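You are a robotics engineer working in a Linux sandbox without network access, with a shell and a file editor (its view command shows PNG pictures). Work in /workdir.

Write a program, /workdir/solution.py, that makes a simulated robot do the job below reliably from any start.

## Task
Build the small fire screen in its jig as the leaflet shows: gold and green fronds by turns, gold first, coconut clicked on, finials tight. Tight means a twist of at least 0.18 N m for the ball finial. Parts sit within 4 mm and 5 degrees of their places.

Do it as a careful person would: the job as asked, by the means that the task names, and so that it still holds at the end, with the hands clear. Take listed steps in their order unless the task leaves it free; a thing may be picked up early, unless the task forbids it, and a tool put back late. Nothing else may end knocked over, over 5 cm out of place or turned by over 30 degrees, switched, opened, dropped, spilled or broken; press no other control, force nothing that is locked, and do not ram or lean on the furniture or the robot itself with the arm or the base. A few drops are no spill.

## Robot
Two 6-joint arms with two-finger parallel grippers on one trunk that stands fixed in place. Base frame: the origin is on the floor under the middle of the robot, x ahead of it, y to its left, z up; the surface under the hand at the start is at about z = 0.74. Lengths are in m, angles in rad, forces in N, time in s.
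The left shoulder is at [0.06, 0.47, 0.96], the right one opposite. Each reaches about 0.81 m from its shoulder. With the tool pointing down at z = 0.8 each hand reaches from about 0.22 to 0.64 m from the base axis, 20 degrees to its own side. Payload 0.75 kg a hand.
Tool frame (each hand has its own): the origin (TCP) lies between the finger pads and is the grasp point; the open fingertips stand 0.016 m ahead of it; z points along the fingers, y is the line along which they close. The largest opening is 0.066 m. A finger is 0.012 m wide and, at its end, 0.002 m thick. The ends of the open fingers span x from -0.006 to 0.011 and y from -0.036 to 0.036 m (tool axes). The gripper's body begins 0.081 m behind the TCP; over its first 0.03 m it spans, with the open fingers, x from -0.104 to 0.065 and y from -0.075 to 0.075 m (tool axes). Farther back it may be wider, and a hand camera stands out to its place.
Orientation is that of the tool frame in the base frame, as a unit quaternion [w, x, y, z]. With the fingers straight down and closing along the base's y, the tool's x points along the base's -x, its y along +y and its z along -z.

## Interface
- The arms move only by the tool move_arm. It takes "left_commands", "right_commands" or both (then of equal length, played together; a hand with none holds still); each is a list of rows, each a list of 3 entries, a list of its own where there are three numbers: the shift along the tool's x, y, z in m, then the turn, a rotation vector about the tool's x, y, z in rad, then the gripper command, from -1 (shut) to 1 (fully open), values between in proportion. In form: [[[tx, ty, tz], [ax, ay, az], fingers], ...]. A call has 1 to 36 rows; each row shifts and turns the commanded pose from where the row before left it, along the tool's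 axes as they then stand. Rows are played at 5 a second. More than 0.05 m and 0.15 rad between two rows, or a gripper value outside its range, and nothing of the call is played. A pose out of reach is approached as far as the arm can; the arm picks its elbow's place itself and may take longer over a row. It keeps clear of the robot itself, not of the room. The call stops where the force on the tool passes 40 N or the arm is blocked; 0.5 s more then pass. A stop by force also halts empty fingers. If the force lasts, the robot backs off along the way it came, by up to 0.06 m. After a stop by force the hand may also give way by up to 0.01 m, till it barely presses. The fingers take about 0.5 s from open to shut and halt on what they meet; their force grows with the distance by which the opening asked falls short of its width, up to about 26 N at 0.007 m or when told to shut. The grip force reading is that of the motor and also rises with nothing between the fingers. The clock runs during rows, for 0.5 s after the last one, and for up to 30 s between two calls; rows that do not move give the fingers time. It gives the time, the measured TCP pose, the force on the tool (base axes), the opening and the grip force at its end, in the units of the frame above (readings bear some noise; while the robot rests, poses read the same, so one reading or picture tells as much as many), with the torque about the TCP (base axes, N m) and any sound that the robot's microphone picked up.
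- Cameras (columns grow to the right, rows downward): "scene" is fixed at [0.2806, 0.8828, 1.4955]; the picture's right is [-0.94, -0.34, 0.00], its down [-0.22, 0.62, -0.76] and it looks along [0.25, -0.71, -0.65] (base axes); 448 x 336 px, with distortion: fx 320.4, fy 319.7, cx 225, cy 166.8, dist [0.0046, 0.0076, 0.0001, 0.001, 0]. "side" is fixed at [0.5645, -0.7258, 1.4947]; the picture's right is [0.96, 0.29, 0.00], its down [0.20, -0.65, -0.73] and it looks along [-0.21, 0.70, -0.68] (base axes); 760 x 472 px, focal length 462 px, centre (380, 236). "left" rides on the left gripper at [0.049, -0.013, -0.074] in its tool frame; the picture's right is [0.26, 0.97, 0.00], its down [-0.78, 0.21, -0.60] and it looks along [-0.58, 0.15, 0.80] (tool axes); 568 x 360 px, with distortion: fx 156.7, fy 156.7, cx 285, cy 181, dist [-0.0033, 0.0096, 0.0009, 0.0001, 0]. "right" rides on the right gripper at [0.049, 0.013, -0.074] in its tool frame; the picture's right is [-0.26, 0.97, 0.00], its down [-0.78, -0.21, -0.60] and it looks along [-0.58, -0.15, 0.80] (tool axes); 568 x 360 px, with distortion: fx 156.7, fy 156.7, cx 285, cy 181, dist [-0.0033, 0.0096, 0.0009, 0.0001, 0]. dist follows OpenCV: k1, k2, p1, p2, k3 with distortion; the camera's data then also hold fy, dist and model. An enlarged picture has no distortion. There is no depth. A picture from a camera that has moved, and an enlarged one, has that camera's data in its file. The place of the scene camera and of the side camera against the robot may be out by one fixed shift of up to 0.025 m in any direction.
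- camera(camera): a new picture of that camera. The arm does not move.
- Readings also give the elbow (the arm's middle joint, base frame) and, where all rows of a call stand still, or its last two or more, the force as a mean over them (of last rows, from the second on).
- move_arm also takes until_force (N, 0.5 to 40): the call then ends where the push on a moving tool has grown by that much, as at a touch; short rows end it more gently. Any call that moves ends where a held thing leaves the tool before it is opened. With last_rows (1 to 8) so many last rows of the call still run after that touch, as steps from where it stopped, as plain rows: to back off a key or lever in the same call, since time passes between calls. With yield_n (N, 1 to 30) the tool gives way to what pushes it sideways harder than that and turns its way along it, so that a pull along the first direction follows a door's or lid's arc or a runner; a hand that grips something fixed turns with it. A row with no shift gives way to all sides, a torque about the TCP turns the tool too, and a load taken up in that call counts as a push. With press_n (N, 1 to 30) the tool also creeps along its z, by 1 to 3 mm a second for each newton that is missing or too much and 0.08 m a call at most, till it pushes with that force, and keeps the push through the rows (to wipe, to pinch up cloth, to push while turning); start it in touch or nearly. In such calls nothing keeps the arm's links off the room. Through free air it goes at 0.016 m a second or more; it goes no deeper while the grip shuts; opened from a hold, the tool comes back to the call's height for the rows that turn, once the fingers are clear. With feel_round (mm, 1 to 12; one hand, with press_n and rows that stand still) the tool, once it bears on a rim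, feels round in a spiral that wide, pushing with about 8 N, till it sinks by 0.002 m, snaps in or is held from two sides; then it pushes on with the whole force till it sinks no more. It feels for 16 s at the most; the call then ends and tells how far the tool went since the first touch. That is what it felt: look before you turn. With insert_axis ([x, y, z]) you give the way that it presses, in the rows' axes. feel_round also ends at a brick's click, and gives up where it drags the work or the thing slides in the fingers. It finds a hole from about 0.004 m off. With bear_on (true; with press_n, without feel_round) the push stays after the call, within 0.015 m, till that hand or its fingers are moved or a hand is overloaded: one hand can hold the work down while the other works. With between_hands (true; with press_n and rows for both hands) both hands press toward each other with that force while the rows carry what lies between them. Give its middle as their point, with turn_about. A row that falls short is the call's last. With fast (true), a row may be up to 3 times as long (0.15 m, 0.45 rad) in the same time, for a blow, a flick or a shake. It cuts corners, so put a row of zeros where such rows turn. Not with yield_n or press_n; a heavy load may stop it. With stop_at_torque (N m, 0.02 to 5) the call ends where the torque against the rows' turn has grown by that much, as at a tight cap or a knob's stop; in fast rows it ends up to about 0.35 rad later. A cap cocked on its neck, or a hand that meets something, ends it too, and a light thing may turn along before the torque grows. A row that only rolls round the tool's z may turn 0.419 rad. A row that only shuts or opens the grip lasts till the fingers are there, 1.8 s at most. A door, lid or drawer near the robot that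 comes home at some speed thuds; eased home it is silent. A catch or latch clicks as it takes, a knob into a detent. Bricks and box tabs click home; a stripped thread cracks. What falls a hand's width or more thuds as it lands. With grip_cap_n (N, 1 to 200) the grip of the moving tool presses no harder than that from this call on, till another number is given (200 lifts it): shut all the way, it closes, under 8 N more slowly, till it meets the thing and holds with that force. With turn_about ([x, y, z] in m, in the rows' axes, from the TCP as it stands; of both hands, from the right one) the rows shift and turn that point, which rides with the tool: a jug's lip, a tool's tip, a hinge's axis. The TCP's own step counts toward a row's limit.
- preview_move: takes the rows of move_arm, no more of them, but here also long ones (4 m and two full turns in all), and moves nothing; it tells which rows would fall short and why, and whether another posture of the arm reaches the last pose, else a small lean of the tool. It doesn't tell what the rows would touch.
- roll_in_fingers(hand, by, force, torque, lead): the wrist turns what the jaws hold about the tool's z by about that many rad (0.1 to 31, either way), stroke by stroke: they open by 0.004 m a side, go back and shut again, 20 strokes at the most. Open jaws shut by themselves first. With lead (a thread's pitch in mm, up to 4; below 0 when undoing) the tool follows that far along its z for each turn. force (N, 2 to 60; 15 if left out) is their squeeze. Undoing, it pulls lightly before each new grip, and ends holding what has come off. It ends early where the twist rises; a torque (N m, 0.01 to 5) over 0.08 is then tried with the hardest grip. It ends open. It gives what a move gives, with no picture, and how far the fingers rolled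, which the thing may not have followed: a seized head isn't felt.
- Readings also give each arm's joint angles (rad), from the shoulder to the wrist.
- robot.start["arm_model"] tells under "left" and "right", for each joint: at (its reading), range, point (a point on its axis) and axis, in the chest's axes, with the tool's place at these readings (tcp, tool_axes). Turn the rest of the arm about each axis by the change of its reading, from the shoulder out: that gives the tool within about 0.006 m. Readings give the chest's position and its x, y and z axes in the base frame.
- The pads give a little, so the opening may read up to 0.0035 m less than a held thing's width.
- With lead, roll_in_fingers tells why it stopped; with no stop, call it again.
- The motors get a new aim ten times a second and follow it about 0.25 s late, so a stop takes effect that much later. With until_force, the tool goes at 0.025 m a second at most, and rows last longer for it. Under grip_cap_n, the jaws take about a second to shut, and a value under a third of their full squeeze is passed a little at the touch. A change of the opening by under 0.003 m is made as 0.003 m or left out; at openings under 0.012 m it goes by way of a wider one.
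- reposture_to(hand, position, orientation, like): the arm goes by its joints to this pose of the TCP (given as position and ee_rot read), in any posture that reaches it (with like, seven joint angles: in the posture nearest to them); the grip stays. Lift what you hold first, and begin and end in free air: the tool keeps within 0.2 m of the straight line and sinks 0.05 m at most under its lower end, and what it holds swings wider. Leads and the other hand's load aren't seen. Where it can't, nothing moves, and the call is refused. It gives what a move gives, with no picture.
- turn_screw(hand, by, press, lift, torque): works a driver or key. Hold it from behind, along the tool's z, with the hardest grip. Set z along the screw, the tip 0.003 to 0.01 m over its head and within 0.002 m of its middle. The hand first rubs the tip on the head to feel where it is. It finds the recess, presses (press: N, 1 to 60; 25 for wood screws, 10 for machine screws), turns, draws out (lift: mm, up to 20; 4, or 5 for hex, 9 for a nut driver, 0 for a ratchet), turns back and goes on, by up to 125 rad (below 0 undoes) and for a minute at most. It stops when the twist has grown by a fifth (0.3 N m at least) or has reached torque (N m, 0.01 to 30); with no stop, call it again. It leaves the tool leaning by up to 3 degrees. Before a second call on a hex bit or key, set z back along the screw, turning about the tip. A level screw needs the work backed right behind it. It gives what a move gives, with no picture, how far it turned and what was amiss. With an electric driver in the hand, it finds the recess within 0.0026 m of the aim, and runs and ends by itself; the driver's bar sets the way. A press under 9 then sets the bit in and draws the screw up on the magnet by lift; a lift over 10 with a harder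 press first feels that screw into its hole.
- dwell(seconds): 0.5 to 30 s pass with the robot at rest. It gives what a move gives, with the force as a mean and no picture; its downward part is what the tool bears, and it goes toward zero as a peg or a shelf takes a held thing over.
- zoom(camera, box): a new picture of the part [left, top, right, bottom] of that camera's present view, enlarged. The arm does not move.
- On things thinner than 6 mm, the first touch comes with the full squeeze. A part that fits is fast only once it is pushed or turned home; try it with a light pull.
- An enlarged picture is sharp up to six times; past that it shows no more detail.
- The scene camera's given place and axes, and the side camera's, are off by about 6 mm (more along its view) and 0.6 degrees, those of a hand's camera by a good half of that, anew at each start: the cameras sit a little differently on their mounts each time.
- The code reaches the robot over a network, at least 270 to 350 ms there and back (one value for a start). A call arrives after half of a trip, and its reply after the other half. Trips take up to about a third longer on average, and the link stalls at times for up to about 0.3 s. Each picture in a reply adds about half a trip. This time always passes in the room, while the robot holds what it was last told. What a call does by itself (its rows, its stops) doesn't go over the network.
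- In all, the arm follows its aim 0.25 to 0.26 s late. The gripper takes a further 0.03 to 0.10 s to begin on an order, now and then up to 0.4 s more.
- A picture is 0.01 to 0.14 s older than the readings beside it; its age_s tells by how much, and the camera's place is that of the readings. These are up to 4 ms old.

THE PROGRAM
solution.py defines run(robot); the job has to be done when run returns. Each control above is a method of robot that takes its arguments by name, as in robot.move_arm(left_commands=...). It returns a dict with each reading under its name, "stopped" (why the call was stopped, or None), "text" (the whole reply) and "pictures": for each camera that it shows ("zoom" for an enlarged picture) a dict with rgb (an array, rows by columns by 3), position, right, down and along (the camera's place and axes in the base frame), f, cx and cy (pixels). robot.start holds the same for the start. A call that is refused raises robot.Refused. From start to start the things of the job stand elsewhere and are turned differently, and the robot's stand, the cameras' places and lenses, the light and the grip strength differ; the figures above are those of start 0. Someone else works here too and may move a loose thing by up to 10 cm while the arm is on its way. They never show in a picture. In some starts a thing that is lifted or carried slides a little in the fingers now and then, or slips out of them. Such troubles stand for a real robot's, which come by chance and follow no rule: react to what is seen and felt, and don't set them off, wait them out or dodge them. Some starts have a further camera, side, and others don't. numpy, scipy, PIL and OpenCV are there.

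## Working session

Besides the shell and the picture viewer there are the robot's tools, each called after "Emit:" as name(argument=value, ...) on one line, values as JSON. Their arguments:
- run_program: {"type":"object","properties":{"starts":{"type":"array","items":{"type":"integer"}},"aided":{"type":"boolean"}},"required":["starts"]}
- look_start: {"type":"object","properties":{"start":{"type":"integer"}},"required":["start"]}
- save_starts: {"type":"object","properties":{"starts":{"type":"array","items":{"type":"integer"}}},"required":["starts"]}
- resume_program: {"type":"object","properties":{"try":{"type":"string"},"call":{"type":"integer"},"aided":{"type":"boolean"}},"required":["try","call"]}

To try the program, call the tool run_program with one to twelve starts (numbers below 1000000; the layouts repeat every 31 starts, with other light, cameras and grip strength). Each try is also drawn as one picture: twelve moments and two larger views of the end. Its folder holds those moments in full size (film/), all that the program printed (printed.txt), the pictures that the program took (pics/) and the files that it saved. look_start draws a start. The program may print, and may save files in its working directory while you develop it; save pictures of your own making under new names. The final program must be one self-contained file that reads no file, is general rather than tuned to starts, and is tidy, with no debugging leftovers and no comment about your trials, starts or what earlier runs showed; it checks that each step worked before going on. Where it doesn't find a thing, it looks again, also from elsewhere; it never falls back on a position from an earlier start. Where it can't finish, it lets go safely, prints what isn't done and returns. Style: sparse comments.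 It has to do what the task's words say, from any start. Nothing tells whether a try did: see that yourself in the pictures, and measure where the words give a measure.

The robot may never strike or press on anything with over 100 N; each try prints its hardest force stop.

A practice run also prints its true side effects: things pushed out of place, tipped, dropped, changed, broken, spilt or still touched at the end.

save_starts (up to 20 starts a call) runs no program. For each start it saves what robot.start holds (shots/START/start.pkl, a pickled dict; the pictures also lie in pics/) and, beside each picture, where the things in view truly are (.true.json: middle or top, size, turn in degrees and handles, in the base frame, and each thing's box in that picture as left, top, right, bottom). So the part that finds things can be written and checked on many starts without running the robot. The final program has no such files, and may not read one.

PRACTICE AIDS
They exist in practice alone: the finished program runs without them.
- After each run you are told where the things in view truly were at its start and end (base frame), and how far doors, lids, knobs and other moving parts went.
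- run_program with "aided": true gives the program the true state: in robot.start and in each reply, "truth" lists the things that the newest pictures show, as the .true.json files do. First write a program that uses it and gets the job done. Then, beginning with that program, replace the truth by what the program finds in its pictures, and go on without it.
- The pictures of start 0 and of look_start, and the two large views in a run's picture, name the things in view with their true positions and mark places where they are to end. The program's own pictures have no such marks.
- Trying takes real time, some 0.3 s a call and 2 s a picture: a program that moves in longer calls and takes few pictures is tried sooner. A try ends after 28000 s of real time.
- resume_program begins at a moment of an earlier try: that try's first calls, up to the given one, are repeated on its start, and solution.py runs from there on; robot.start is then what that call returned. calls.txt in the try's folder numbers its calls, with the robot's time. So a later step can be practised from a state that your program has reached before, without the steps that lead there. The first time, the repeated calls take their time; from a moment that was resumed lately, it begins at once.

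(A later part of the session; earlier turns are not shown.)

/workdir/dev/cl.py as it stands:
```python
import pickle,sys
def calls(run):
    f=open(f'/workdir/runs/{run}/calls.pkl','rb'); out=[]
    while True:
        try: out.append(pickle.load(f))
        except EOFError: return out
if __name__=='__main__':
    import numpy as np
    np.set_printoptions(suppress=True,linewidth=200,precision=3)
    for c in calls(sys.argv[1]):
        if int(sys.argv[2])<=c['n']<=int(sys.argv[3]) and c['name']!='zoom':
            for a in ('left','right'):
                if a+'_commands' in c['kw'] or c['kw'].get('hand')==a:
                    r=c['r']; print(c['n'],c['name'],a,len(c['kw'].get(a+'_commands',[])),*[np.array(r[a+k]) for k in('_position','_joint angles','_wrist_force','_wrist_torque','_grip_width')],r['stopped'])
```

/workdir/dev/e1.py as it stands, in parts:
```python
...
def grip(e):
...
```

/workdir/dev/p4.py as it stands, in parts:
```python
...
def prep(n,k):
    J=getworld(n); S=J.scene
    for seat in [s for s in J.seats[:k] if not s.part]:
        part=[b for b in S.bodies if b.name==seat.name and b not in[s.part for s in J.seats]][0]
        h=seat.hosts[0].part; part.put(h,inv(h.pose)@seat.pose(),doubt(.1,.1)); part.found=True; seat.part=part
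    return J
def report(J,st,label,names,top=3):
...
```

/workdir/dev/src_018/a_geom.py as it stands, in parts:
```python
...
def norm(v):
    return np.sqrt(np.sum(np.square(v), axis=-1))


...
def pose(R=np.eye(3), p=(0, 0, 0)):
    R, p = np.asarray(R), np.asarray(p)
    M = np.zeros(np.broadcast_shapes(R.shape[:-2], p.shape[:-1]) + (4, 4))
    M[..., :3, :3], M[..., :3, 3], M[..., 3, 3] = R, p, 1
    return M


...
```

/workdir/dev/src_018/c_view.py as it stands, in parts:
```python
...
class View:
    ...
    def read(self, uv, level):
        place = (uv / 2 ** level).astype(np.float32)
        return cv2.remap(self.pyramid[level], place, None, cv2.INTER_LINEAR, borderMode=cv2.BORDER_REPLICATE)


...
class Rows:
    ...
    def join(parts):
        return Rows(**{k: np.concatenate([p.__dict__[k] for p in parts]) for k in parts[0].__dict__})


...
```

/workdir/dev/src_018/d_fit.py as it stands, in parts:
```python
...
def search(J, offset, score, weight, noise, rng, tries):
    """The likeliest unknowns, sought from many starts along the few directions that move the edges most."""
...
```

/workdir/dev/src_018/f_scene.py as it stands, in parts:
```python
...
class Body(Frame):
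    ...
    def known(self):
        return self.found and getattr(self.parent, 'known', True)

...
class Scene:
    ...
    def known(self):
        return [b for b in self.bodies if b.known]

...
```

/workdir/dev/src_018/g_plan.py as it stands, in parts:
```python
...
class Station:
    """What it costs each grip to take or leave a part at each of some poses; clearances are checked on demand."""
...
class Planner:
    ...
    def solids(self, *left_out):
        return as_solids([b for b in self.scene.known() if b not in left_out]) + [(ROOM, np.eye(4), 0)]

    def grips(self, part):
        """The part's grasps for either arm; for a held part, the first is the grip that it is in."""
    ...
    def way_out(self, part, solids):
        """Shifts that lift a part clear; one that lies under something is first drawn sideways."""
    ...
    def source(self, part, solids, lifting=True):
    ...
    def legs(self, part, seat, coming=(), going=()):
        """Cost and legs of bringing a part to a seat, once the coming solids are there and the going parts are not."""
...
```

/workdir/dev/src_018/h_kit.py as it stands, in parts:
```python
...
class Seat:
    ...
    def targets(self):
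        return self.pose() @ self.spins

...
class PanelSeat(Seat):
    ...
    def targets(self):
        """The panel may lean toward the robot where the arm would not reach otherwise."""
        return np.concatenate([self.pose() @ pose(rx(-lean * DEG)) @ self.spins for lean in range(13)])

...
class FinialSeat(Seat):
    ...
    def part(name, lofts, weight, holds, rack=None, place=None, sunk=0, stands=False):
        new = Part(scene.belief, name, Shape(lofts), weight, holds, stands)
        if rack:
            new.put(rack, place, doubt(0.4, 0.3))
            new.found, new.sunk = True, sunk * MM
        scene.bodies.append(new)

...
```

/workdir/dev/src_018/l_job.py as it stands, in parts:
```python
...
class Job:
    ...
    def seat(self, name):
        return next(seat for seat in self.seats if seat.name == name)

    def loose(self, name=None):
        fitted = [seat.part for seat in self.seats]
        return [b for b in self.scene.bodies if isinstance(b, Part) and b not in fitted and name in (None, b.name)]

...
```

View /workdir/v/a.png

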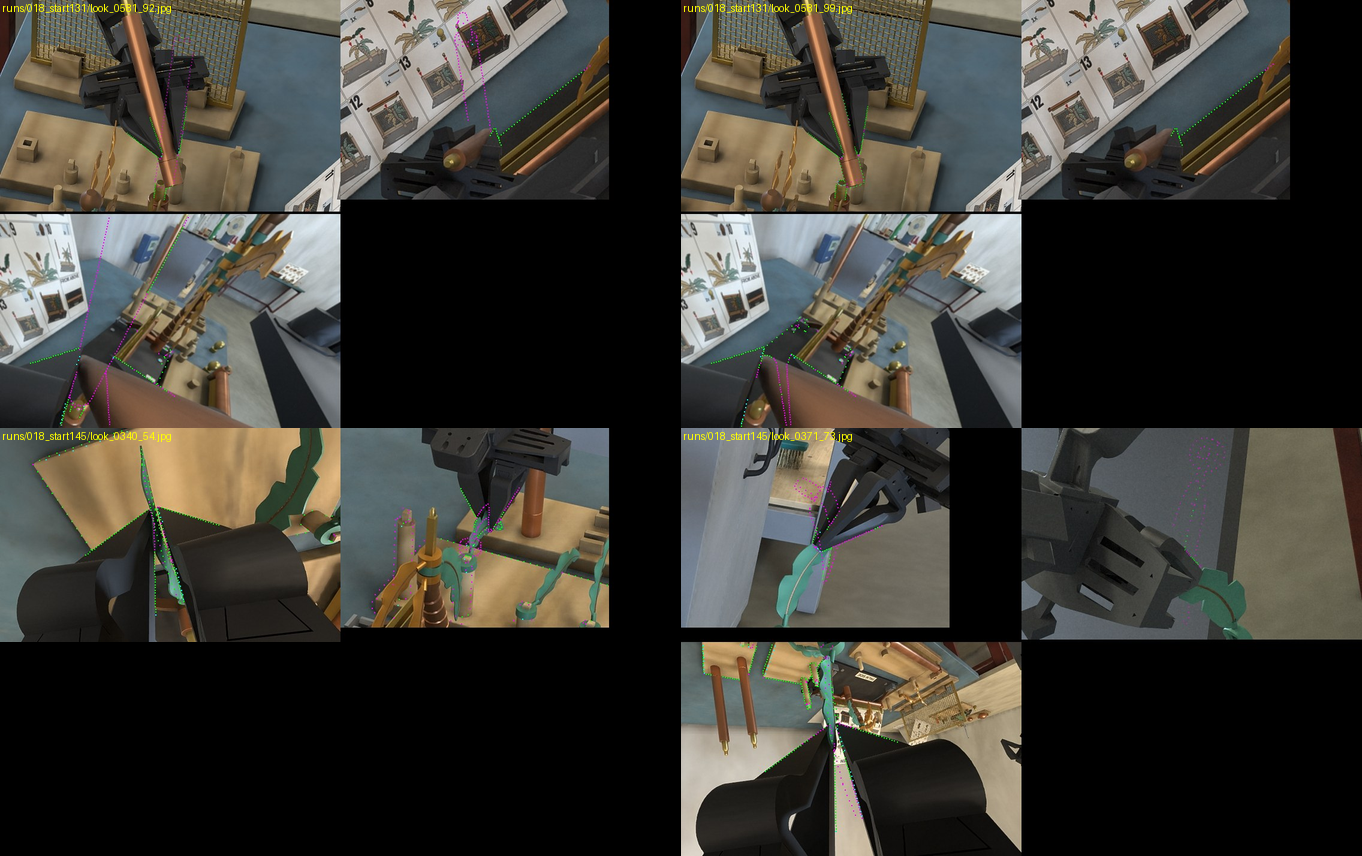

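```bash
cd /workdir/dev; cat > t.py <<'E'
import re,glob,sys,numpy as np
ok=[]
for f in sorted(glob.glob('/workdir/runs/01[5-8]_*/log.txt')):
    L=open(f).read().split('\n'); out=[]
    for i,l in enumerate(L):
        m=re.search(r'grip (\w+ \w+) frond ([\d.]+) ([\d.]+)',l)
        if m and 'glide 2' in L[i+1]:
            miss=[float(x) for x in re.search(r'glide 2 \[(.*?)\]',L[i+1])[1].split()]
            rack=re.search(r'(gold rack|green rac):([\d.]+)',L[i+2]); tr=[x for x in L[i+1:i+9] if 'TROUBLE' in x]
            plan=next(x for x in L[i::-1] if 'plan ' in x)
            if float(m[3])<10 or tr or miss[2]<-2.5: out.append(f"{m[1][:4]} {m[1].split()[1]} {re.search(r'at (\[.*?\]) tilt (\d+)',plan).groups()} z{miss[2]} {rack and rack[2]} {'TR' if tr else ''}")
            else: ok.append((miss[2],float(rack[2]) if rack else np.nan))
    n=int(f.split('start')[1].split('/')[0])
    if out: print(f.split('/')[3],'L',n%31,' | '.join(out))
ok=np.array(ok); print(len(ok),np.nanpercentile(ok,[0,2,10,50,100],axis=0).T)
E
python t.py | cut -c1-400; sed -n '/def clues/,$p' ../src/f_scene.py; cat p4.py | head -40
```

```text
015_start44 L 13 arch green ('[7, -34, 6]', '29') z-8.4 0.85 TR
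015_start46 L 15 risi gold ('[-9, 53, 22]', '28') z-3.6 0.23 TR | risi green ('[-9, -53, 22]', '48') z3.7 0.87  | upri gold ('[9, 52, 61]', '34') z-0.0 0.93  | upri green ('[9, -40, 42]', '57') z0.5 0.89 
015_start47 L 16 arch green ('[8, -48, 4]', '33') z2.7 0.90  | risi green ('[-9, -53, 22]', '64') z2.8 0.95 
015_start49 L 18 risi green ('[-9, -53, 22]', '44') z-3.9 0.12 TR | risi green ('[-7, -42, 16]', '43') z-5.2 0.30 TR | risi green ('[-7, -42, 16]', '44') z-6.8 0.33 TR | risi green ('[-9, -53, 22]', '36') z-4.2 0.23 TR | risi green ('[-9, -53, 22]', '36') z-6.0 0.15 TR
015_start50 L 19 risi green ('[-9, -53, 22]', '54') z1.7 0.94  | upri gold ('[9, 40, 42]', '31') z0.4 0.94  | upri green ('[9, -40, 42]', '64') z1.0 0.96 
015_start51 L 20 risi green ('[-9, -53, 22]', '51') z-3.4 0.25 TR | risi green ('[-9, -53, 22]', '47') z1.6 0.94  | upri gold ('[9, 40, 42]', '34') z-1.1 0.92  | upri green ('[9, -40, 42]', '73') z2.4 0.97  | upri green ('[9, -40, 42]', '71') z3.4 None 
015_start52 L 21 arch gold ('[0, 0, 7]', '44') z-7.4 0.21 TR | arch green ('[7, -34, 6]', '16') z1.5 0.93  | risi gold ('[-9, 53, 22]', '34') z-6.2 0.28 TR | risi gold ('[-7, 42, 16]', '30') z-6.1 0.27 TR | risi green ('[-7, -42, 16]', '13') z2.3 0.91  | upri gold ('[7, 27, 19]', '30') z-3.5 0.30 TR | upri gold ('[9, 40, 42]', '11') z0.5 0.94  | upri green ('[8, -34, 30]', '22') z3.5 0.90 
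015_start53 L 22 risi gold ('[-9, 53, 22]', '31') z-4.6 0.29 TR | risi green ('[-9, -53, 22]', '44') z-4.1 0.24 TR | risi green ('[-9, -53, 22]', '50') z2.5 0.89  | upri gold ('[9, 52, 61]', '37') z1.6 0.92  | upri green ('[9, -40, 42]', '63') z1.6 0.95  | upri green ('[9, -40, 42]', '70') z5.1 None 
016_start57 L 26 risi gold ('[0, 0, 7]', '14') z2.5 0.89 TR
016_start59 L 28 arch green ('[9, -64, -1]', '32') z3.0 0.83  | upri gold ('[10, 46, 53]', '41') z-1.0 0.08 TR | upri gold ('[0, 0, 7]', '42') z0.4 0.05 TR
016_start72 L 10 arch green ('[9, -64, -1]', '18') z6.3 0.94 
017_start101 L 8 risi green ('[-9, -53, 22]', '37') z1.9 0.91 
017_start103 L 10 arch green ('[9, -64, -1]', '18') z4.3 0.93  | risi green ('[-9, -53, 22]', '57') z2.6 0.94  | upri gold ('[9, 40, 42]', '47') z1.8 0.91  | upri green ('[9, -40, 42]', '76') z3.0 0.95 
017_start106 L 13 arch green ('[9, -64, -1]', '20') z4.3 0.92  | risi green ('[-9, -53, 22]', '59') z2.7 0.96 
017_start107 L 14 risi gold ('[-9, 53, 22]', '30') z-8.1 0.20 TR | upri green ('[10, -46, 53]', '30') z1.9 0.96 
017_start116 L 23 risi gold ('[-9, 53, 22]', '37') z-4.1 0.18 TR | risi green ('[-9, -53, 22]', '54') z2.7 0.94  | upri gold ('[9, 40, 42]', '42') z1.1 0.97  | upri green ('[9, -40, 42]', '63') z1.7 0.93 
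017_start121 L 28 arch green ('[8, -48, 4]', '67') z2.4 0.88  | risi green ('[-9, -53, 22]', '64') z3.3 0.93  | upri gold ('[9, 40, 42]', '43') z0.5 0.91 
017_start94 L 1 risi green ('[-9, -53, 22]', '48') z1.9 0.90  | upri green ('[9, -40, 42]', '76') z1.2 0.90 
017_start95 L 2 risi gold ('[-9, 53, 22]', '40') z-6.0 0.20 TR | upri green ('[9, -40, 42]', '59') z1.1 0.96 
017_start97 L 4 risi gold ('[-9, 53, 22]', '35') z-8.5 0.15 TR | risi green ('[-7, -42, 16]', '50') z1.4 0.91  | upri green ('[9, -40, 42]', '73') z1.2 0.96 
018_start124 L 0 arch green ('[9, -64, -1]', '9') z6.6 0.91  | risi green ('[-9, -53, 22]', '38') z2.7 0.92  | upri gold ('[9, 40, 42]', '41') z1.1 0.95  | upri green ('[9, -40, 42]', '74') z2.7 0.93 
018_start126 L 2 risi gold ('[-9, 53, 22]', '41') z-5.6 0.10 TR | upri green ('[9, -40, 42]', '59') z1.1 0.88 
018_start127 L 3 risi green ('[-9, -53, 22]', '56') z1.6 0.93  | upri gold ('[9, 40, 42]', '34') z0.5 0.93 
018_start129 L 5 risi green ('[-9, -53, 22]', '50') z2.8 0.94  | upri gold ('[9, 40, 42]', '32') z0.5 0.94 
018_start130 L 6 risi green ('[-9, -53, 22]', '55') z2.0 0.90  | upri gold ('[9, 40, 42]', '43') z0.6 0.89  | upri green ('[9, -40, 42]', '74') z1.2 0.91 
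018_start134 L 10 arch green ('[9, -64, -1]', '15') z5.0 0.93  | risi green ('[-9, -53, 22]', '57') z1.7 0.93  | upri gold ('[10, 46, 53]', '48') z2.7 0.94  | upri green ('[9, -40, 42]', '76') z1.7 0.94 
018_start135 L 11 risi green ('[-9, -53, 22]', '57') z1.6 0.94  | upri gold ('[9, 40, 42]', '43') z1.1 0.88 
018_start139 L 15 risi green ('[-9, -53, 22]', '48') z1.4 0.95  | upri gold ('[9, 52, 61]', '34') z1.9 0.93 
018_start145 L 21 arch green ('[8, -48, 4]', '15') z-11.6 0.41 TR | arch green ('[9, -78, -9]', '4') z-7.1 0.52 
018_start152 L 28 arch green ('[8, -48, 4]', '36') z3.1 0.87  | risi gold ('[-9, 53, 22]', '40') z-6.1 0.16 TR | risi green ('[-9, -53, 22]', '61') z1.5 0.88  | upri gold ('[10, 46, 53]', '44') z0.6 0.94 
241 [[-1.8  -0.02  1.2   2.8  12.4 ]
 [ 0.49  0.78  0.84  0.92  0.97]]
    def clues(self, views):
        return [Clues(view, as_solids(self.known() + view.robot)) for view in views]


def overall(matches):
    share, length = np.array(list(matches.values())).T
    return share @ length / (length.sum() + 1e-9), length.sum()
"why is a plan dear: p4.py world seat-index"
from p5 import *
import lib
def prep(n,k):
    J=getworld(n); S=J.scene
    for seat in [s for s in J.seats[:k] if not s.part]:
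        part=[b for b in S.bodies if b.name==seat.name and b not in[s.part for s in J.seats]][0]
        h=seat.hosts[0].part; part.put(h,inv(h.pose)@seat.pose(),doubt(.1,.1)); part.found=True; seat.part=part
    return J
def report(J,st,label,names,top=3):
    P=J.planner; G=st.grips
    for k in (0,1):
        tot=np.where(G.arm==k,st.cost.min(1)+G.cost,np.inf); n0=np.isfinite(tot).sum(); g=np.argsort(tot)[:min(n0,1500)]
        if n0>1500: g=np.random.permutation(np.flatnonzero(np.isfinite(tot)))[:1500]
        if not n0: print(label,'LR'[k],'unreachable'); continue
        g,i=st.best(g); st.checked[g[0],i[0]]=False; st.check(g,i); c=st.cost[g,i]+G.cost[g]; o=np.argsort(c)[:top]
        print(label,'LR'[k],'reach',n0,'ok',np.isfinite(c).sum(),'/',len(g),end=' ')
        for j in o:
            if np.isfinite(c[j]): T=st.poses[i[j]]@G.pose[g[j]]; print(f'| {c[j]:.1f} at',np.round(G.point[g[j]]*1e3).astype(int),'z',T[:3,2],f'lee {leeway(st.q[g[j],i[j]]):.2f}',end=' ')
        if np.isfinite(c).sum()<5:
            T=st.sweep(st.poses[i]@G.pose[g])[:300]; print({nm:int((hand_gap([s],T,opening_for(G.width[g][:300]),.004)<=0).sum()) for s,nm in zip(st.solids,names) if (hand_gap([s],T,opening_for(G.width[g][:300]),.004)<=0).any()},end='')
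        print()
if __name__=='__main__':
  for a in sys.argv[1:]:
    n,k=a.split(':'); k=int(k); J=prep(n,k); seat=J.seats[k]; P=J.planner
    for part in [b for b in J.scene.bodies if b.name==seat.name and b not in[s.part for s in J.seats]]:
        print('==',n,part.name,'mid',np.round(apply(inv(J.scene.jig.pose),part.middle)*1e3),'y',part.pose[:3,1],'z',part.pose[:3,2]); G=P.grips(part); sol=P.solids(part); names=[b.name for b in J.scene.known() if b is not part]+['room']
        w=P.way_out(part,sol); report(J,Station(P,part,G,part.pose[None],w,sol),f'src{np.round(w[-1,:3,3]*1e3)}',names,2)
    report(J,Station(P,part,G,seat.targets(),seat.way(),sol),'goal',names,2)
```

```bash
cd /workdir/dev; cat > t.py <<'E'
import re,glob,sys,numpy as np
from cl import calls
from scipy.spatial.transform import Rotation as R
for f in sorted(glob.glob('/workdir/runs/01[5-8]_*/log.txt')):
    L=open(f).read().split('\n'); C=None
    for i,l in enumerate(L):
        m=re.search(r'\[(\d+) .*grip ((?:rising|arching) \w+) frond ([\d.]+) ([\d.]+)',l)
        if m and 'glide 2' in L[i+1] and float(m[4])<10:
            C=C or {c['n']:c for c in calls(f.split('/')[3])}
            n=int(m[1]); c=C[n]; a='left' if 'left_commands' in c['kw'] else 'right'
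            M=R.from_quat(np.roll(c['r'][a+'_ee_rot'],-1)).as_matrix()
            miss=re.search(r'glide 2 (\[.*?\])',L[i+1])[1]
            plan=next(x for x in L[i::-1] if 'plan ' in x)
            tr=[[ (np.round(np.array(t['centre'])*1e3),t['yaw']) for t in C[k]['r'].get('truth') or [] if m[2] in t['name']] for k in (n-1,n)]
            d=(tr[1][0][0]-tr[0][0][0],tr[1][0][1]-tr[0][0][1]) if all(tr) else ''
            print(m[2],f.split('/')[3][1:3],f.split('/')[3][9:],a[0],re.search(r'at (\[.*?\])',plan)[1],'z',M[:,2].round(2),'x',M[:,0].round(1),m[3],miss,*d)
E
python t.py | sort | cut -c1-170; sed -n '/^class Scene/,/def clues/p' ../src/f_scene.py
```

```text
arching green 15 44 r [7, -34, 6] z [-0.03  0.47 -0.88] x [ 0.  -0.9 -0.5] 5.1 [-2.4 -2.5 -8.4] [-1.  0.  0.] -1.0
arching green 15 47 r [8, -48, 4] z [-0.02  0.54 -0.84] x [ 0.1 -0.8 -0.5] 5.8 [ 0.4 -0.4  2.7] [-1.  0.  0.] 0.0
arching green 15 52 r [7, -34, 6] z [-0.03  0.28 -0.96] x [ 0.2 -0.9 -0.3] 5.3 [-0.5  0.2  1.5] [ 0.  1. -2.] 0.0
arching green 16 59 r [9, -64, -1] z [-0.04  0.53 -0.85] x [0.  0.8 0.5] 5.3 [1.  0.9 3. ] [1. 0. 0.] 2.0
arching green 16 72 r [9, -64, -1] z [-0.04  0.31 -0.95] x [-0.  -1.  -0.3] 5.2 [1.8 0.  6.3] [-1.  0.  0.] 0.0
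arching green 17 103 r [9, -64, -1] z [-0.02  0.3  -0.95] x [-0.  -1.  -0.3] 5.2 [0.8 0.6 4.3] [0. 0. 0.] 0.0
arching green 17 106 r [9, -64, -1] z [-0.01  0.35 -0.94] x [-0.1 -0.9 -0.3] 5.4 [-0.6  2.1  4.3] [0. 0. 0.] 1.0
arching green 17 121 r [8, -48, 4] z [-0.06  0.92 -0.39] x [-0.  -0.4 -0.9] 5.6 [1.9 0.  2.4] [0. 0. 0.] -1.0
arching green 18 124 r [9, -64, -1] z [-0.02  0.17 -0.98] x [-0.  -1.  -0.2] 5.0 [1.9 0.7 6.6] [0. 0. 0.] 0.0
arching green 18 134 r [9, -64, -1] z [-0.03  0.26 -0.97] x [-0.  -1.  -0.3] 5.0 [1.1 1.4 5. ] [-1.  0.  0.] 0.0
arching green 18 145 r [8, -48, 4] z [-0.01  0.27 -0.96] x [ 0.1 -1.  -0.3] 5.6 [ -1.9  -3.  -11.6] [-1.  0.  0.] -1.0
arching green 18 145 r [9, -78, -9] z [ 0.02  0.07 -1.  ] x [ 0.  -1.  -0.1] 4.4 [-1.2 -2.9 -7.1] [-1.  0. -1.] -1.0
arching green 18 152 r [8, -48, 4] z [-0.07  0.59 -0.8 ] x [-0.  -0.8 -0.6] 5.1 [ 0.9 -0.7  3.1] [0. 0. 0.] -1.0
rising gold 15 46 l [-9, 53, 22] z [ 0.12 -0.44 -0.89] x [-0.1  0.9 -0.5] 5.7 [-2.7  1.2 -3.6] [0. 0. 0.] 1.0
rising gold 15 52 l [-7, 42, 16] z [ 0.12 -0.46 -0.88] x [-0.2  0.9 -0.5] 5.3 [-4.4 -0.  -6.1] [0. 0. 0.] 1.0
rising gold 15 52 l [-9, 53, 22] z [ 0.13 -0.53 -0.84] x [-0.1  0.8 -0.5] 5.7 [-2.2  0.2 -6.2] [0. 0. 0.] 1.0
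rising gold 15 53 l [-9, 53, 22] z [ 0.14 -0.49 -0.86] x [-0.2  0.8 -0.5] 5.8 [-2.2  0.1 -4.6] [-1.  0.  0.] 1.0
rising gold 17 107 l [-9, 53, 22] z [ 0.06 -0.5  -0.86] x [ 0.1  0.9 -0.5] 5.2 [-4.3  0.6 -8.1] [0. 0. 0.] 1.0
rising gold 17 116 l [-9, 53, 22] z [ 0.19 -0.58 -0.79] x [-0.2  0.8 -0.6] 5.1 [-2.7  0.7 -4.1] [0. 0. 0.] 2.0
rising gold 17 95 l [-9, 53, 22] z [ 0.16 -0.63 -0.76] x [-0.1  0.8 -0.6] 5.1 [-2.8  0.8 -6. ] [-1.  0.  0.] 2.0
rising gold 17 97 l [-9, 53, 22] z [ 0.13 -0.57 -0.81] x [-0.1  0.8 -0.6] 5.0 [-4.   0.6 -8.5] [-2.  0.  1.] 1.0
rising gold 18 126 l [-9, 53, 22] z [ 0.15 -0.63 -0.76] x [-0.1  0.8 -0.6] 5.2 [-3.3  1.3 -5.6] [-1.  0.  0.] 2.0
rising gold 18 152 l [-9, 53, 22] z [ 0.1  -0.63 -0.77] x [-0.   0.8 -0.6] 5.1 [-2.   0.3 -6.1] [-1.  0.  0.] 1.0
rising green 15 46 r [-9, -53, 22] z [ 0.09  0.74 -0.67] x [-0.   0.7  0.7] 5.4 [2.9 0.2 3.7] [-1.  0.  1.] -1.0
rising green 15 47 r [-9, -53, 22] z [ 0.15  0.88 -0.44] x [-0.  -0.4 -0.9] 5.4 [0.8 0.9 2.8] [0. 0. 0.] 0.0
rising green 15 49 r [-7, -42, 16] z [ 0.14  0.68 -0.72] x [ 0.  -0.7 -0.7] 5.5 [-1.9 -1.4 -6.8] [-1.  0.  0.] 0.0
rising green 15 49 r [-7, -42, 16] z [ 0.14  0.68 -0.72] x [0.  0.7 0.7] 5.5 [-2.5 -1.9 -5.2] [0. 0. 0.] 0.0
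rising green 15 49 r [-9, -53, 22] z [ 0.1   0.57 -0.81] x [-0.   0.8  0.6] 5.5 [-2.8 -0.8 -4.2] [0. 0. 0.] 0.0
rising green 15 49 r [-9, -53, 22] z [ 0.1   0.59 -0.8 ] x [ 0.  -0.8 -0.6] 5.5 [-2.5 -0.4 -6. ] [1. 0. 0.] 0.0
rising green 15 49 r [-9, -53, 22] z [ 0.12  0.69 -0.71] x [-0.  -0.7 -0.7] 5.5 [-3.4 -1.  -3.9] [-1.  0.  1.] -1.0
rising green 15 50 r [-9, -53, 22] z [ 0.3   0.76 -0.58] x [-0.2 -0.6 -0.8] 5.3 [ 1.8 -1.8  1.7] [1. 0. 0.] 0.0
rising green 15 51 r [-9, -53, 22] z [ 0.1   0.73 -0.68] x [-0.1 -0.7 -0.7] 5.4 [1.1 0.8 1.6] [0. 0. 0.] 0.0
rising green 15 51 r [-9, -53, 22] z [ 0.1   0.76 -0.64] x [0.1 0.6 0.8] 5.4 [-2.7  0.4 -3.4] [0. 0. 1.] 0.0
rising green 15 52 r [-7, -42, 16] z [ 0.08  0.21 -0.97] x [ 0.1 -1.  -0.2] 5.3 [0.5 0.7 2.3] [1. 1. 0.] 1.0
rising green 15 53 r [-9, -53, 22] z [ 0.12  0.68 -0.72] x [ 0.  -0.7 -0.7] 5.4 [-2.8 -0.5 -4.1] [-1.  0.  0.] -1.0
rising green 15 53 r [-9, -53, 22] z [ 0.12  0.76 -0.64] x [-0.   0.6  0.8] 5.4 [ 0.8 -0.1  2.5] [0. 0. 0.] 1.0
rising green 17 101 r [-9, -53, 22] z [ 0.12  0.6  -0.79] x [ 0.  -0.8 -0.6] 4.9 [0.1 1.7 1.9] [-1.  1.  0.] -1.0
rising green 17 103 r [-9, -53, 22] z [ 0.1   0.83 -0.55] x [-0.1 -0.5 -0.8] 4.9 [ 0.7 -0.1  2.6] [-1.  0.  1.] -1.0
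rising green 17 106 r [-9, -53, 22] z [ 0.22  0.84 -0.5 ] x [-0.1 -0.5 -0.9] 4.9 [ 0.7 -0.4  2.7] [0. 0. 0.] 0.0
rising green 17 116 r [-9, -53, 22] z [ 0.08  0.81 -0.58] x [-0.  -0.6 -0.8] 4.8 [ 0.9 -0.   2.7] [-1.  0.  0.] 0.0
rising green 17 121 r [-9, -53, 22] z [ 0.15  0.9  -0.42] x [-0.1 -0.4 -0.9] 4.8 [ 1.8 -0.3  3.3] [0. 0. 2.] 0.0
rising green 17 94 r [-9, -53, 22] z [ 0.09  0.74 -0.66] x [0.  0.7 0.7] 5.0 [-0.7  1.1  1.9] [-1.  0.  1.] 0.0
rising green 17 97 r [-7, -42, 16] z [ 0.07  0.76 -0.64] x [-0.  -0.6 -0.8] 4.8 [ 0.5 -0.6  1.4] [-1.  0.  0.] 0.0
rising green 18 124 r [-9, -53, 22] z [ 0.17  0.59 -0.79] x [0.1 0.8 0.6] 4.7 [0.5 0.9 2.7] [0. 0. 0.] 0.0
rising green 18 127 r [-9, -53, 22] z [ 0.12  0.82 -0.56] x [-0.  -0.6 -0.8] 4.8 [1.6 0.4 1.6] [-1.  0.  0.] -1.0
rising green 18 129 r [-9, -53, 22] z [ 0.15  0.75 -0.64] x [0.1 0.6 0.8] 5.0 [0.9 1.1 2.8] [-1.  0.  1.] 0.0
rising green 18 130 r [-9, -53, 22] z [ 0.2   0.8  -0.57] x [-0.1 -0.6 -0.8] 4.8 [ 0.7 -0.3  2. ] [0. 0. 0.] 0.0
rising green 18 134 r [-9, -53, 22] z [ 0.09  0.83 -0.55] x [-0.1 -0.5 -0.8] 4.6 [ 0.3 -0.3  1.7] [-1.  0.  1.] 0.0
rising green 18 135 r [-9, -53, 22] z [ 0.17  0.82 -0.55] x [-0.  -0.5 -0.8] 4.7 [0.4 0.1 1.6] [0. 0. 0.] 0.0
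rising green 18 139 r [-9, -53, 22] z [ 0.08  0.75 -0.66] x [ 0.  -0.7 -0.7] 5.0 [0.2 0.  1.4] [-1. -1.  0.] -1.0
rising green 18 152 r [-9, -53, 22] z [ 0.15  0.87 -0.48] x [-0.1 -0.5 -0.9] 4.6 [ 0.8 -0.1  1.5] [0. 1. 0.] 0.0
class Scene:
    def __init__(self):
        self.belief, self.bodies, self.rng = Belief(), [], np.random.default_rng(0)
        self.ground = Frame(self.belief, None, offset=np.eye(4))

    def known(self):
        return [b for b in self.bodies if b.known]

    def family(self, body):
        return [body] + [k for b in self.bodies if b.parent is body and b.found for k in self.family(b)]

    def edges(self, view, bodies, most=150):
        """For each body in view, its visible edge points and its twist against the camera per error."""
        solids = [(b.shape, b.pose, -0.15 * MM) for b in bodies]
        solids += as_solids([f for f in self.known() + view.robot if f not in bodies])
        p, camera = visible_points(view, view.frame.pose, solids, range(len(bodies)), 4, most), view.frame.rates()
        return [(b, p[p.solid == k], b.rates() - camera) for k, b in enumerate(bodies) if np.sum(p.solid == k) > 2]

    def fit(self, views, bodies, tries=24, shrink=1.0):
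        """Aligns the bodies' edges with the pictures; tells the share of each outline that was found, and its length."""
        belief, start, modes = self.belief, self.belief.values, None
        widest, matches = np.inf, {b: (0.0, 0.0) for b in bodies}
        while widest > 6:
            seen = [(view, *e) for view in views for e in self.edges(view, bodies)]
            if not seen:
                belief.values = start
                return matches
            if modes is None:
                modes = belief.modes(np.concatenate([rates for *_, rates in seen]))
                z = np.zeros(modes.shape[1])
            widest = 0
            for view, _, p, rates in seen:
                p.J = p.rate @ (rates @ modes)
                reach = 2.5 * shrink * np.percentile(norm(p.J), 80)
                p.offset, p.score, p.noise = edge_candidates(view, p, np.hypot(reach, 3 + 2 * np.median(p.noise)))
                widest = max(widest, reach)
            p = Rows.join([p for _, _, p, _ in seen])
            data = p.J, p.offset + (p.J @ z)[:, None], p.score, p.weight, p.noise
            if shrink == 1:
                z = search(*data, self.rng, tries)
            z, H, like = climb(*data, z[None], [min(0.04, 0.25 * shrink) * k * norm(p.J) for k in (2, 1, 0.5, 0)])
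            belief.nudge(start, modes @ z)
            shrink /= 4
        belief.P += modes @ (np.linalg.inv(H) - np.eye(len(z))) @ modes.T
        for k, body in enumerate(bodies):
            rim = (p.solid == k) & p.rim
            if rim.any():
                matches[body] = np.average(like[rim] > 0.1, weights=p.span[rim]), p.span[rim].sum()
        self.last = seen, like  #dev
        return matches

    def guesses(self, body, clues, count=3):
        """The poses of a body, with what rides on it, that best agree with the colours seen."""
        rng, home = self.rng, inv(body.pose)
        samples = [(k, *k.shape.surface(80 if k is body else 80 // len(self.family(body)))) for k in self.family(body)]
        points = np.concatenate([apply(home @ k.pose, X) for k, X, _ in samples])
        materials = np.concatenate([m for *_, m in samples])
        table = np.where(VOTES[materials].max(0) > 0.8, np.maximum(VOTES, 0), VOTES)

        def merit(M):
            X, m = apply(M, points).reshape(-1, 3).astype(np.float32), np.tile(materials, len(M))
            votes = sum(c.votes(X, m, table) for c in clues).reshape(len(M), -1).mean(1)
            return votes - 50 * body.sinking(M) - 9 * ~in_workspace(M[:, :3, 3])

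        M = body.resting_poses(rng, 3000).repeat(8, 0)
        pick, source = rng.integers(len(points), size=len(M)), rng.integers(len(clues), size=len(M))
        X = (M[:, :3, :3] @ points[pick, :, None])[..., 0] + M[:, :3, 3]
        spots = X.copy()
        for k, material in itertools.product(range(len(clues)), set(materials)):
            i = (source == k) & (materials[pick] == material)
            spots[i] = clues[k].sightings(material, X[i, 2], rng)
        M[:, :2, 3] += (spots - X)[:, :2]
        chance = np.maximum(sum(c.votes(spots, materials[pick], table) for c in clues) * in_workspace(spots), 0.01) ** 3
        M = M[rng.choice(len(M), 1500, replace=False, p=chance / chance.sum())]
        score, (turn, move) = merit(M), body.looseness()
        for keep, step in zip(np.geomspace(60, 8, 14).astype(int), np.geomspace(2, 0.25, 14)):
            best = np.argsort(-score)[:keep]
            M, score, n = M[best], score[best], 240 // keep
            middle = apply(M, body.shape.middle[None])
            R = Rotation.from_rotvec(rng.normal(size=(keep * n, 3)) * turn * DEG * step).as_matrix().reshape(keep, n, 3, 3)
            trial = pose(R, middle + rng.normal(size=(keep, n, 3)) * move * MM * step) @ pose(p=-middle) @ M[:, None]
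            s = merit(trial.reshape(-1, 4, 4)).reshape(keep, n)
            better = s.max(1) > score
            M[better], score[better] = trial[np.arange(keep), s.argmax(1)][better], s.max(1)[better]
            X = apply(M, points[::8])
            twins = norm(X[:, None] - X).mean(-1) < 0.15 * body.shape.reach
            score[(twins & (score > score[:, None])).any(1)] = -np.inf
        self.scores = [(round(float(score[i]), 1), (M[i, :3, 3] * 1e3).astype(int).tolist()) for i in np.argsort(-score)[:count]]  #dev
        return [(M[i], score[i]) for i in np.argsort(-score)[:count] if score[i] > max(0, 0.6 * score.max())]

    def try_pose(self, body, M, views):
        """Fits a body from a guess; returns how well it matches and the belief that would follow."""
        state, (turn, move) = self.belief.state(), body.looseness()
        covariance = doubt(turn, move, pose(M[:3, :3].T, body.shape.middle))
        body.put(self.ground, M, covariance)
        share, length = overall(self.fit(views, self.family(body), 40))
        if not self.known():
            self.belief.retract(body.slot, M, covariance)
        outcome = share - 20 * body.sinking(body.pose), length, self.belief.state()
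        self.belief.restore(state)
        return outcome

    def find(self, body, clues, least, shortest, hunches=()):
        small, count = body.shape.reach < 0.03, 6 if isinstance(body, Part) else 2
        poses, trials = [M for M, _ in self.guesses(body, clues, count)] + list(hunches), []
        for M in body.turned_over(poses[0]) + poses[:2] if poses and small else poses:
            trials.append(self.try_pose(body, M, [c.view for c in clues]))
            if trials[-1][0] > 0.86 and trials[-1][1] > 2 * shortest:
                break
        share, length, outcome = max(trials, key=lambda t: (t[0] - 0.4) * t[1], default=(0, 0, None))
        note('find', body.name, [np.round(t[:2], 2) for t in trials], self.scores)  #dev
        body.found = share > least and length > shortest
        if body.found:
            self.belief.restore(outcome)
            for c in clues:
                c.add(as_solids(self.family(body)))

    def register(self, views, landmarks):
        """Calibrates arms and cameras on the landmarks, view by view; returns the views that agree."""
        agreed = []
        for view in views + views:
            if view in agreed:
                continue
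            if self.known():
                state = self.belief.state()
                share, length = overall(self.fit([view], self.known(), 60))
                note('register', view.camera, round(share, 2), round(length))  #dev
                if share < 0.55 or length < 250:
                    self.belief.restore(state)
                    continue
            agreed = agreed + [view] if self.known() else [view]
            for body in landmarks:
                if not body.found:
                    self.find(body, self.clues(agreed), 0.65, 500)
        return agreed

    def clues(self, views):
```

```bash
cd /workdir/dev; sed -n 1,30p p5.py; cat kin; ls ../ck | grep 018_start145 | head -20 | tr '\n' ' '; cat > t.py <<'E'
from p4 import *
for n,k in (('018_145@8',7),):
    J=prep(n,k); seat=J.seats[k]; P=J.planner; part=J.loose(seat.name)[0]; print([s.name for s in J.seats if s.part], part.pose[:3,3])
    G=P.grips(part); G=G[np.flatnonzero((norm(G.point[:,:2])<.015)&G.firm)]; sol=P.solids(part); names=[b.name for b in J.scene.known() if b is not part]+['room']
    for d in (0,1,2,3):
        P.daring=d*MM; report(J,Station(P,part,G,part.pose[None],P.way_out(part,sol),sol),f'd{d}',names,3)
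E
timeout 300 python t.py 2>&1 | cut -c1-330
```

```text
"kinematic run: perfect tracking, no pictures"
from p1 import *
import lib,traceback
def getworld(n):
    if '_' not in n: return world(n)
    from rp import at_ck
    n,k=(n+'@0').split('@')[:2]; return at_ck(n.replace('_','_start'),int(k))
def kin(J,only,log):
    M=J.motion; clock=[0]; want=[0]
    def reply(stop=None,text=''): return {'stopped':stop,'text':text,**{a+k:[0,0,0] for a in('left','right') for k in('_wrist_force','_wrist_torque','_gripper_force')}}
    def play(paths,opening=None,**o):
        clock[0]+=.2*max(map(len,paths.values()))+.9
        for a,p in paths.items():
            if opening is not None: a.width=a.opening=opening
            setq(a,p[-1])
        M.heard+=' click'
        if o and log[-1][:1]!='~': log.extend(['','~%d'%(6*max(map(len,paths.values())))])
        r=reply('torque' if 'stop_at_torque' in o else None)
        for a in('left','right'): r[a+'_wrist_torque']=[0,0,.4]
        return r
    def call(control,**k):
        if 'like' in k: a=J.sight.hands[k['hand']]; setq(a,np.delete(k['like'],2)*a.signs); clock[0]+=3
        return reply()
    def fingers(a,o,f=0): a.opening=o; a.width=o or want[0]; setq(a,a.q); clock[0]+=1.5; return reply()
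    take=J.take
    def take2(part,leg,l): want[0]=leg.grip.width; log.append(leg.arm.name[0].upper()+{'fit':'','lay down':'_','hand over':'>','keep':'k'}[leg.kind]); take(part,leg,l)
    def press(a,f):
        if a.held and a.held.name=='coconut': setq(a,a.solve(shift(z=-J.seats[12].misfit(a.held.pose)[0])@a.tool.pose))
        M.heard+=' click'; return reply()
    def check(p,*a,**k):
#!/bin/bash
cd /workdir/dev; python p5.py ${A:-31 32 33 34 35 36} "$@" > /tmp/o1 2>&1 & python p5.py ${B:-37 38 39 40 41 42} "$@" >/tmp/o2 2>&1; wait; cat /tmp/o1 /tmp/o2 | tail -30
['foot', 'foot', 'socketed rail', 'trunk', 'drooping gold frond', 'drooping green frond', 'arching gold frond'] [ 0.59 -0.12  0.81]
d0 L unreachable
d0 R reach 166 ok 23 / 166 | 1.7 at [0 0 7] z [ 0.08  0.53 -0.84] lee 0.31 | 1.7 at [0 0 7] z [ 0.14  0.42 -0.9 ] lee 0.32 | 1.7 at [0 0 7] z [ 0.07  0.44 -0.89] lee 0.27 
d1 L unreachable
d1 R reach 166 ok 23 / 166 | 1.4 at [0 0 7] z [ 0.08  0.53 -0.84] lee 0.31 | 1.4 at [0 0 7] z [ 0.14  0.42 -0.9 ] lee 0.32 | 1.4 at [0 0 7] z [ 0.07  0.44 -0.89] lee 0.27 
d2 L unreachable
d2 R reach 166 ok 23 / 166 | 1.1 at [0 0 7] z [ 0.14  0.42 -0.9 ] lee 0.32 | 1.1 at [0 0 7] z [ 0.08  0.53 -0.84] lee 0.31 | 1.2 at [0 0 7] z [ 0.07  0.44 -0.89] lee 0.27 
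d3 L unreachable
d3 R reach 166 ok 23 / 166 | 1.0 at [0 0 7] z [ 0.14  0.42 -0.9 ] lee 0.32 | 1.0 at [0 0 7] z [ 0.08  0.53 -0.84] lee 0.31 | 1.0 at [0 0 7] z [ 0.07  0.44 -0.89] lee 0.27 
```

```bash
cd /workdir/dev; cat > t.py <<'E'
from p4 import *
import time
for n,k in (('018_145@8',7),('018_145@10',7),):
    J=prep(n,k); seat=J.seats[k]; P=J.planner; part=J.loose(seat.name)[0]; print(sum(bool(s.part) for s in J.seats), part.pose[:3,3]*1e3,len(part.shunned),part.laying_cost)
    sol=P.solids(part); names=[b.name for b in J.scene.known() if b is not part]+['room']
    if not part.shunned: part.shunned.append(np.eye(4))
    src=P.source(part,sol); report(J,src,'src',names,2)
    goal=Station(P,part,src.grips,seat.targets(),seat.way(),sol); goal.cost[~src.grips.firm]=np.inf; report(J,goal,'goal',names,3)
    for _ in range(2):
        t=time.time(); c,l=P.legs(part,seat); print(round(c,1),[(x.kind,x.arm.name,np.round(x.grip.point*1e3)) for x in l],round(time.time()-t,1))
E
timeout 300 python t.py 2>&1 | cut -c1-330
```

```text
7 [ 585.72 -124.68  813.13] 0 inf
src L unreachable
src R reach 370 ok 37 / 370 | 1.7 at [0 0 7] z [ 0.08  0.53 -0.84] lee 0.31 | 1.7 at [0 0 7] z [ 0.14  0.42 -0.9 ] lee 0.32 
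goal L reach 610 ok 52 / 610 | 2.0 at [0 0 7] z [-0.01 -0.98 -0.19] lee 0.42 | 2.0 at [0 0 7] z [-0.   -0.96 -0.29] lee 0.45 | 2.1 at [0 0 7] z [-0.   -0.92 -0.39] lee 0.48 
goal R reach 359 ok 96 / 359 | 3.7 at [0 0 7] z [ 0.02  0.91 -0.42] lee 0.18 | 6.9 at [  7 -34   6] z [-0.09  0.98 -0.15] lee 0.17 | 7.0 at [  8 -48   4] z [-0.05  0.96 -0.26] lee 0.24 
plan arching green frond [115.37 136.48] ['hand over right at [8, -48, 4] tilt 15>78 lee 0.21 0.59 q4 1.3 1.1', 'fit left at [0, 0, 7] tilt 90>79 lee 0.78 0.42 q4 1.2 1.1']
115.4 [('hand over', 'right', array([  8., -48.,   4.])), ('fit', 'left', array([0., 0., 7.]))] 9.5
plan arching green frond [115.43  37.28] ['hand over right at [0, 0, 7] tilt 30>69 lee 0.31 0.53 q4 1.0 1.0', 'keep left at [9, -78, -9] tilt 40>83 lee 0.51 0.53 q4 0.7 1.2']
37.3 [('hand over', 'right', array([0., 0., 7.])), ('keep', 'left', array([  9., -78.,  -9.]))] 8.7
7 [ 584.85 -127.91  814.13] 0 inf
src L unreachable
src R reach 393 ok 38 / 393 | 1.6 at [0 0 7] z [ 0.15  0.41 -0.9 ] lee 0.33 | 1.6 at [0 0 7] z [ 0.09  0.52 -0.85] lee 0.32 
goal L reach 612 ok 54 / 612 | 2.0 at [0 0 7] z [-0.01 -0.98 -0.19] lee 0.42 | 2.0 at [0 0 7] z [-0.   -0.96 -0.29] lee 0.45 | 2.1 at [0 0 7] z [-0.   -0.92 -0.39] lee 0.48 
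goal R reach 356 ok 97 / 356 | 3.4 at [0 0 7] z [ 0.02  0.91 -0.42] lee 0.19 | 6.9 at [  8 -48   4] z [-0.05  0.96 -0.26] lee 0.25 | 7.0 at [  8 -48   4] z [-0.05  0.95 -0.31] lee 0.26 
plan arching green frond [115.36 136.15] ['hand over right at [8, -48, 4] tilt 15>78 lee 0.22 0.60 q4 1.3 1.0', 'fit left at [0, 0, 7] tilt 89>79 lee 0.78 0.42 q4 1.2 1.1']
115.4 [('hand over', 'right', array([  8., -48.,   4.])), ('fit', 'left', array([0., 0., 7.]))] 9.8
plan arching green frond [115.42  36.89] ['hand over right at [0, 0, 7] tilt 23>75 lee 0.28 0.49 q4 1.1 1.1', 'keep left at [9, -78, -9] tilt 40>83 lee 0.50 0.53 q4 0.7 1.2']
36.9 [('hand over', 'right', array([0., 0., 7.])), ('keep', 'left', array([  9., -78.,  -9.]))] 8.6
```

```bash
cd /workdir; grep -n "^VOTES" -A3 src/*.py | cut -c1-170; sed -n '/^class Clues/,/def sightings/p' src/c_view.py src/d_fit.py; cat dev/rp.py | head -50; sed -n '/^class Part/,/def resting_poses/p' src/f_scene.py
```

```text
src/f_scene.py:19:VOTES = colour_votes()
src/f_scene.py-20-SHOWN_AS = (((VOTES[:, :TAKEN] > 0) | (np.arange(TAKEN) == WHITE)[:, None]) @ 2 ** np.arange(TAKEN)).astype(np.uint16)
src/f_scene.py-21-
src/f_scene.py-22-
"offline state from a run's checkpoint"
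from lib import *
from p1 import Fake
def at_ck(run,k=0):
    f=sorted(glob.glob(f'/workdir/runs/{run}/ck_*.pkl'),key=lambda f:int(f.split('_')[-2]))[k]; d=pickle.load(open(f,'rb'))
    r=Fake(run); r.start=d['start']
    for p in r.start['pictures'].values(): p['rgb']=np.zeros(p['shape'],np.uint8)
    J=Job(r); restore(J,d['snap']); J.cs={c['n']:c for c in r.cs}; return J
def view_of(J,n,move=True):
    c=J.cs[n]; cam=c['kw']['camera']
    if move:
        for a in J.arms: a.read(c['last']); a.pictured=True
    p=dict(c['r']['pictures']['zoom']); p['rgb']=np.ascontiguousarray(cv2.imread(c['file'])[:,:,::-1])
    v=View(p,cam,J.sight.frame(cam),J.sight.robot_solids()); v.cast=J.sight.lenses[cam].cast; return v
def body(J,name,k=0): return [b for b in J.scene.bodies if b.name==name][k]
class Part(Body):
    """A loose thing, with the places where it may be held."""

    def __init__(self, belief, name, shape, weight=0, holds=(), stands=False):
        super().__init__(belief, name, shape)
        self.stands, self.cocks, self.sunk, self.shunned, self.last_rest = stands, 'frond' in name, 0.0, [], None
        self.laying_cost = {'foot': 2, 'trunk': 2, 'finial': 2, 'coconut': 2, 'upright': 12, 'plain rail': 30}.get(name, np.inf)
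        X = shape.middle + shape.half * np.random.default_rng(0).uniform(-1, 1, (8000, 3))
        self.weight, self.holds, self.balance = weight, holds, X[shape.distance(X, MM) < 0.3 * MM].mean(0)

    @cached_property
    def cover(self):
        return Cover(self.shape, lambda X: 9 * MM if self.shape.half[2] > 0.1 < self.shape.half[0] else 3 * MM)

    @cached_property
    def grasps(self):
        """Tool poses in the part's frame: all ways of coming at each hold."""
        tables = []
        for frame, width, azimuths, depths, cost, firm in self.holds:
            pitches = pose(ry(np.arange(0, 360, 12 if azimuths is AROUND else 6 if len(azimuths) > 2 else 3) * DEG))
            for depth in depths:
                G = (frame @ pose(rz(np.array(azimuths) * DEG)))[:, None] @ pitches @ shift(-3 * MM, 0, -depth * MM)
                G = G.reshape(-1, 4, 4)
                same = np.ones(len(G))
                tables.append(Rows(pose=G, width=same * width * MM, point=np.outer(same, frame[:3, 3]),
                                   cost=same * (cost + 0.04 * abs(depth - depths[0])), firm=np.full(len(G), firm)))
        return Rows.join(tables)

    def lead(self, grip, angle):
        """A tilt that lets the hub of a frond held by its blade run ahead upward, so that it does not lock on its post."""
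        lever = grip.point * (1, 1, 0)
        return turn_about(self.cocks * (norm(lever) > 0.015) * angle * cross(EZ, unit(lever)), 4 * MM * EZ)

    def resting_poses(self, rng, count):
```

```bash
cd /workdir; sed -n '1,/^class Body/p' src/f_scene.py | cut -c1-140; ls runs/018_start131/ck_* runs/018_start145/ck_* | sed 's/.*ck_//' | tr '\n' ' ' | cut -c1-1100
```

```text
# ---------------------------------------------------------------- the scene

WORKSPACE = np.array([(0.15, -0.85), (0.9, 0.9)])
TAKEN = MESH + 1
AROUND = range(0, 360, 20)
Hold = namedtuple('Hold', 'frame width azimuths depths cost firm', defaults=(0, True))


def colour_votes():
    """How much a pixel's label speaks for a material; the second half is for pixels that a known thing accounts for."""
    votes = 2 * np.eye(TAKEN) - 1
    votes[:, OTHER], votes[OTHER], votes[MESH] = -0.3, 0, -0.1
    for a, b, vote in [(COPPER, BRONZE, 0.9), (BRASS, GOLD, 0.6), (BRASS, WOOD, -0.6), (DARK, ROBOT, 0.5),
                       (DARK, STEEL, 0.5), (STEEL, ROBOT, 0.5), (MESH, BRASS, 1), (WHITE, DARK, 0), (WHITE, STEEL, 0.7)]:
        votes[a, b] = votes[b, a] = vote
    return np.hstack([votes, np.minimum(votes, -0.1)]).astype(np.float32)


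VOTES = colour_votes()
SHOWN_AS = (((VOTES[:, :TAKEN] > 0) | (np.arange(TAKEN) == WHITE)[:, None]) @ 2 ** np.arange(TAKEN)).astype(np.uint16)


class Body(Frame):
112_153.2.pkl 140_194.0.pkl 171_243.5.pkl 201_287.5.pkl 246_376.3.pkl 278_430.7.pkl 311_488.4.pkl 343_541.5.pkl 387_626.9.pkl 415_688.0.pkl 448_753.5.pkl 476_813.3.pkl 508_875.4.pkl 528_923.4.pkl 558_982.4.pkl 584_1058.0.pkl 82_76.2.pkl 92_105.1.pkl 98_114.8.pkl 126_210.3.pkl 170_278.7.pkl 212_372.3.pkl 244_421.6.pkl 277_469.7.pkl 309_516.9.pkl 323_547.1.pkl 332_557.8.pkl 346_592.0.pkl 356_614.0.pkl 360_621.8.pkl 368_631.1.pkl 372_640.1.pkl 376_648.6.pkl 37_44.4.pkl 380_656.8.pkl 384_667.2.pkl 388_678.5.pkl 392_689.0.pkl 396_697.4.pkl 400_706.1.pkl 404_715.1.pkl 408_725.8.pkl 412_736.0.pkl 416_744.5.pkl 467_904.7.pkl 495_957.1.pkl 533_1028.9.pkl 53_85.9.pkl 556_1081.8.pkl 616_1184.3.pkl 622_1200.9.pkl 631_1220.5.pkl 639_1243.3.pkl 650_1271.7.pkl 94_161.5.pkl 
```

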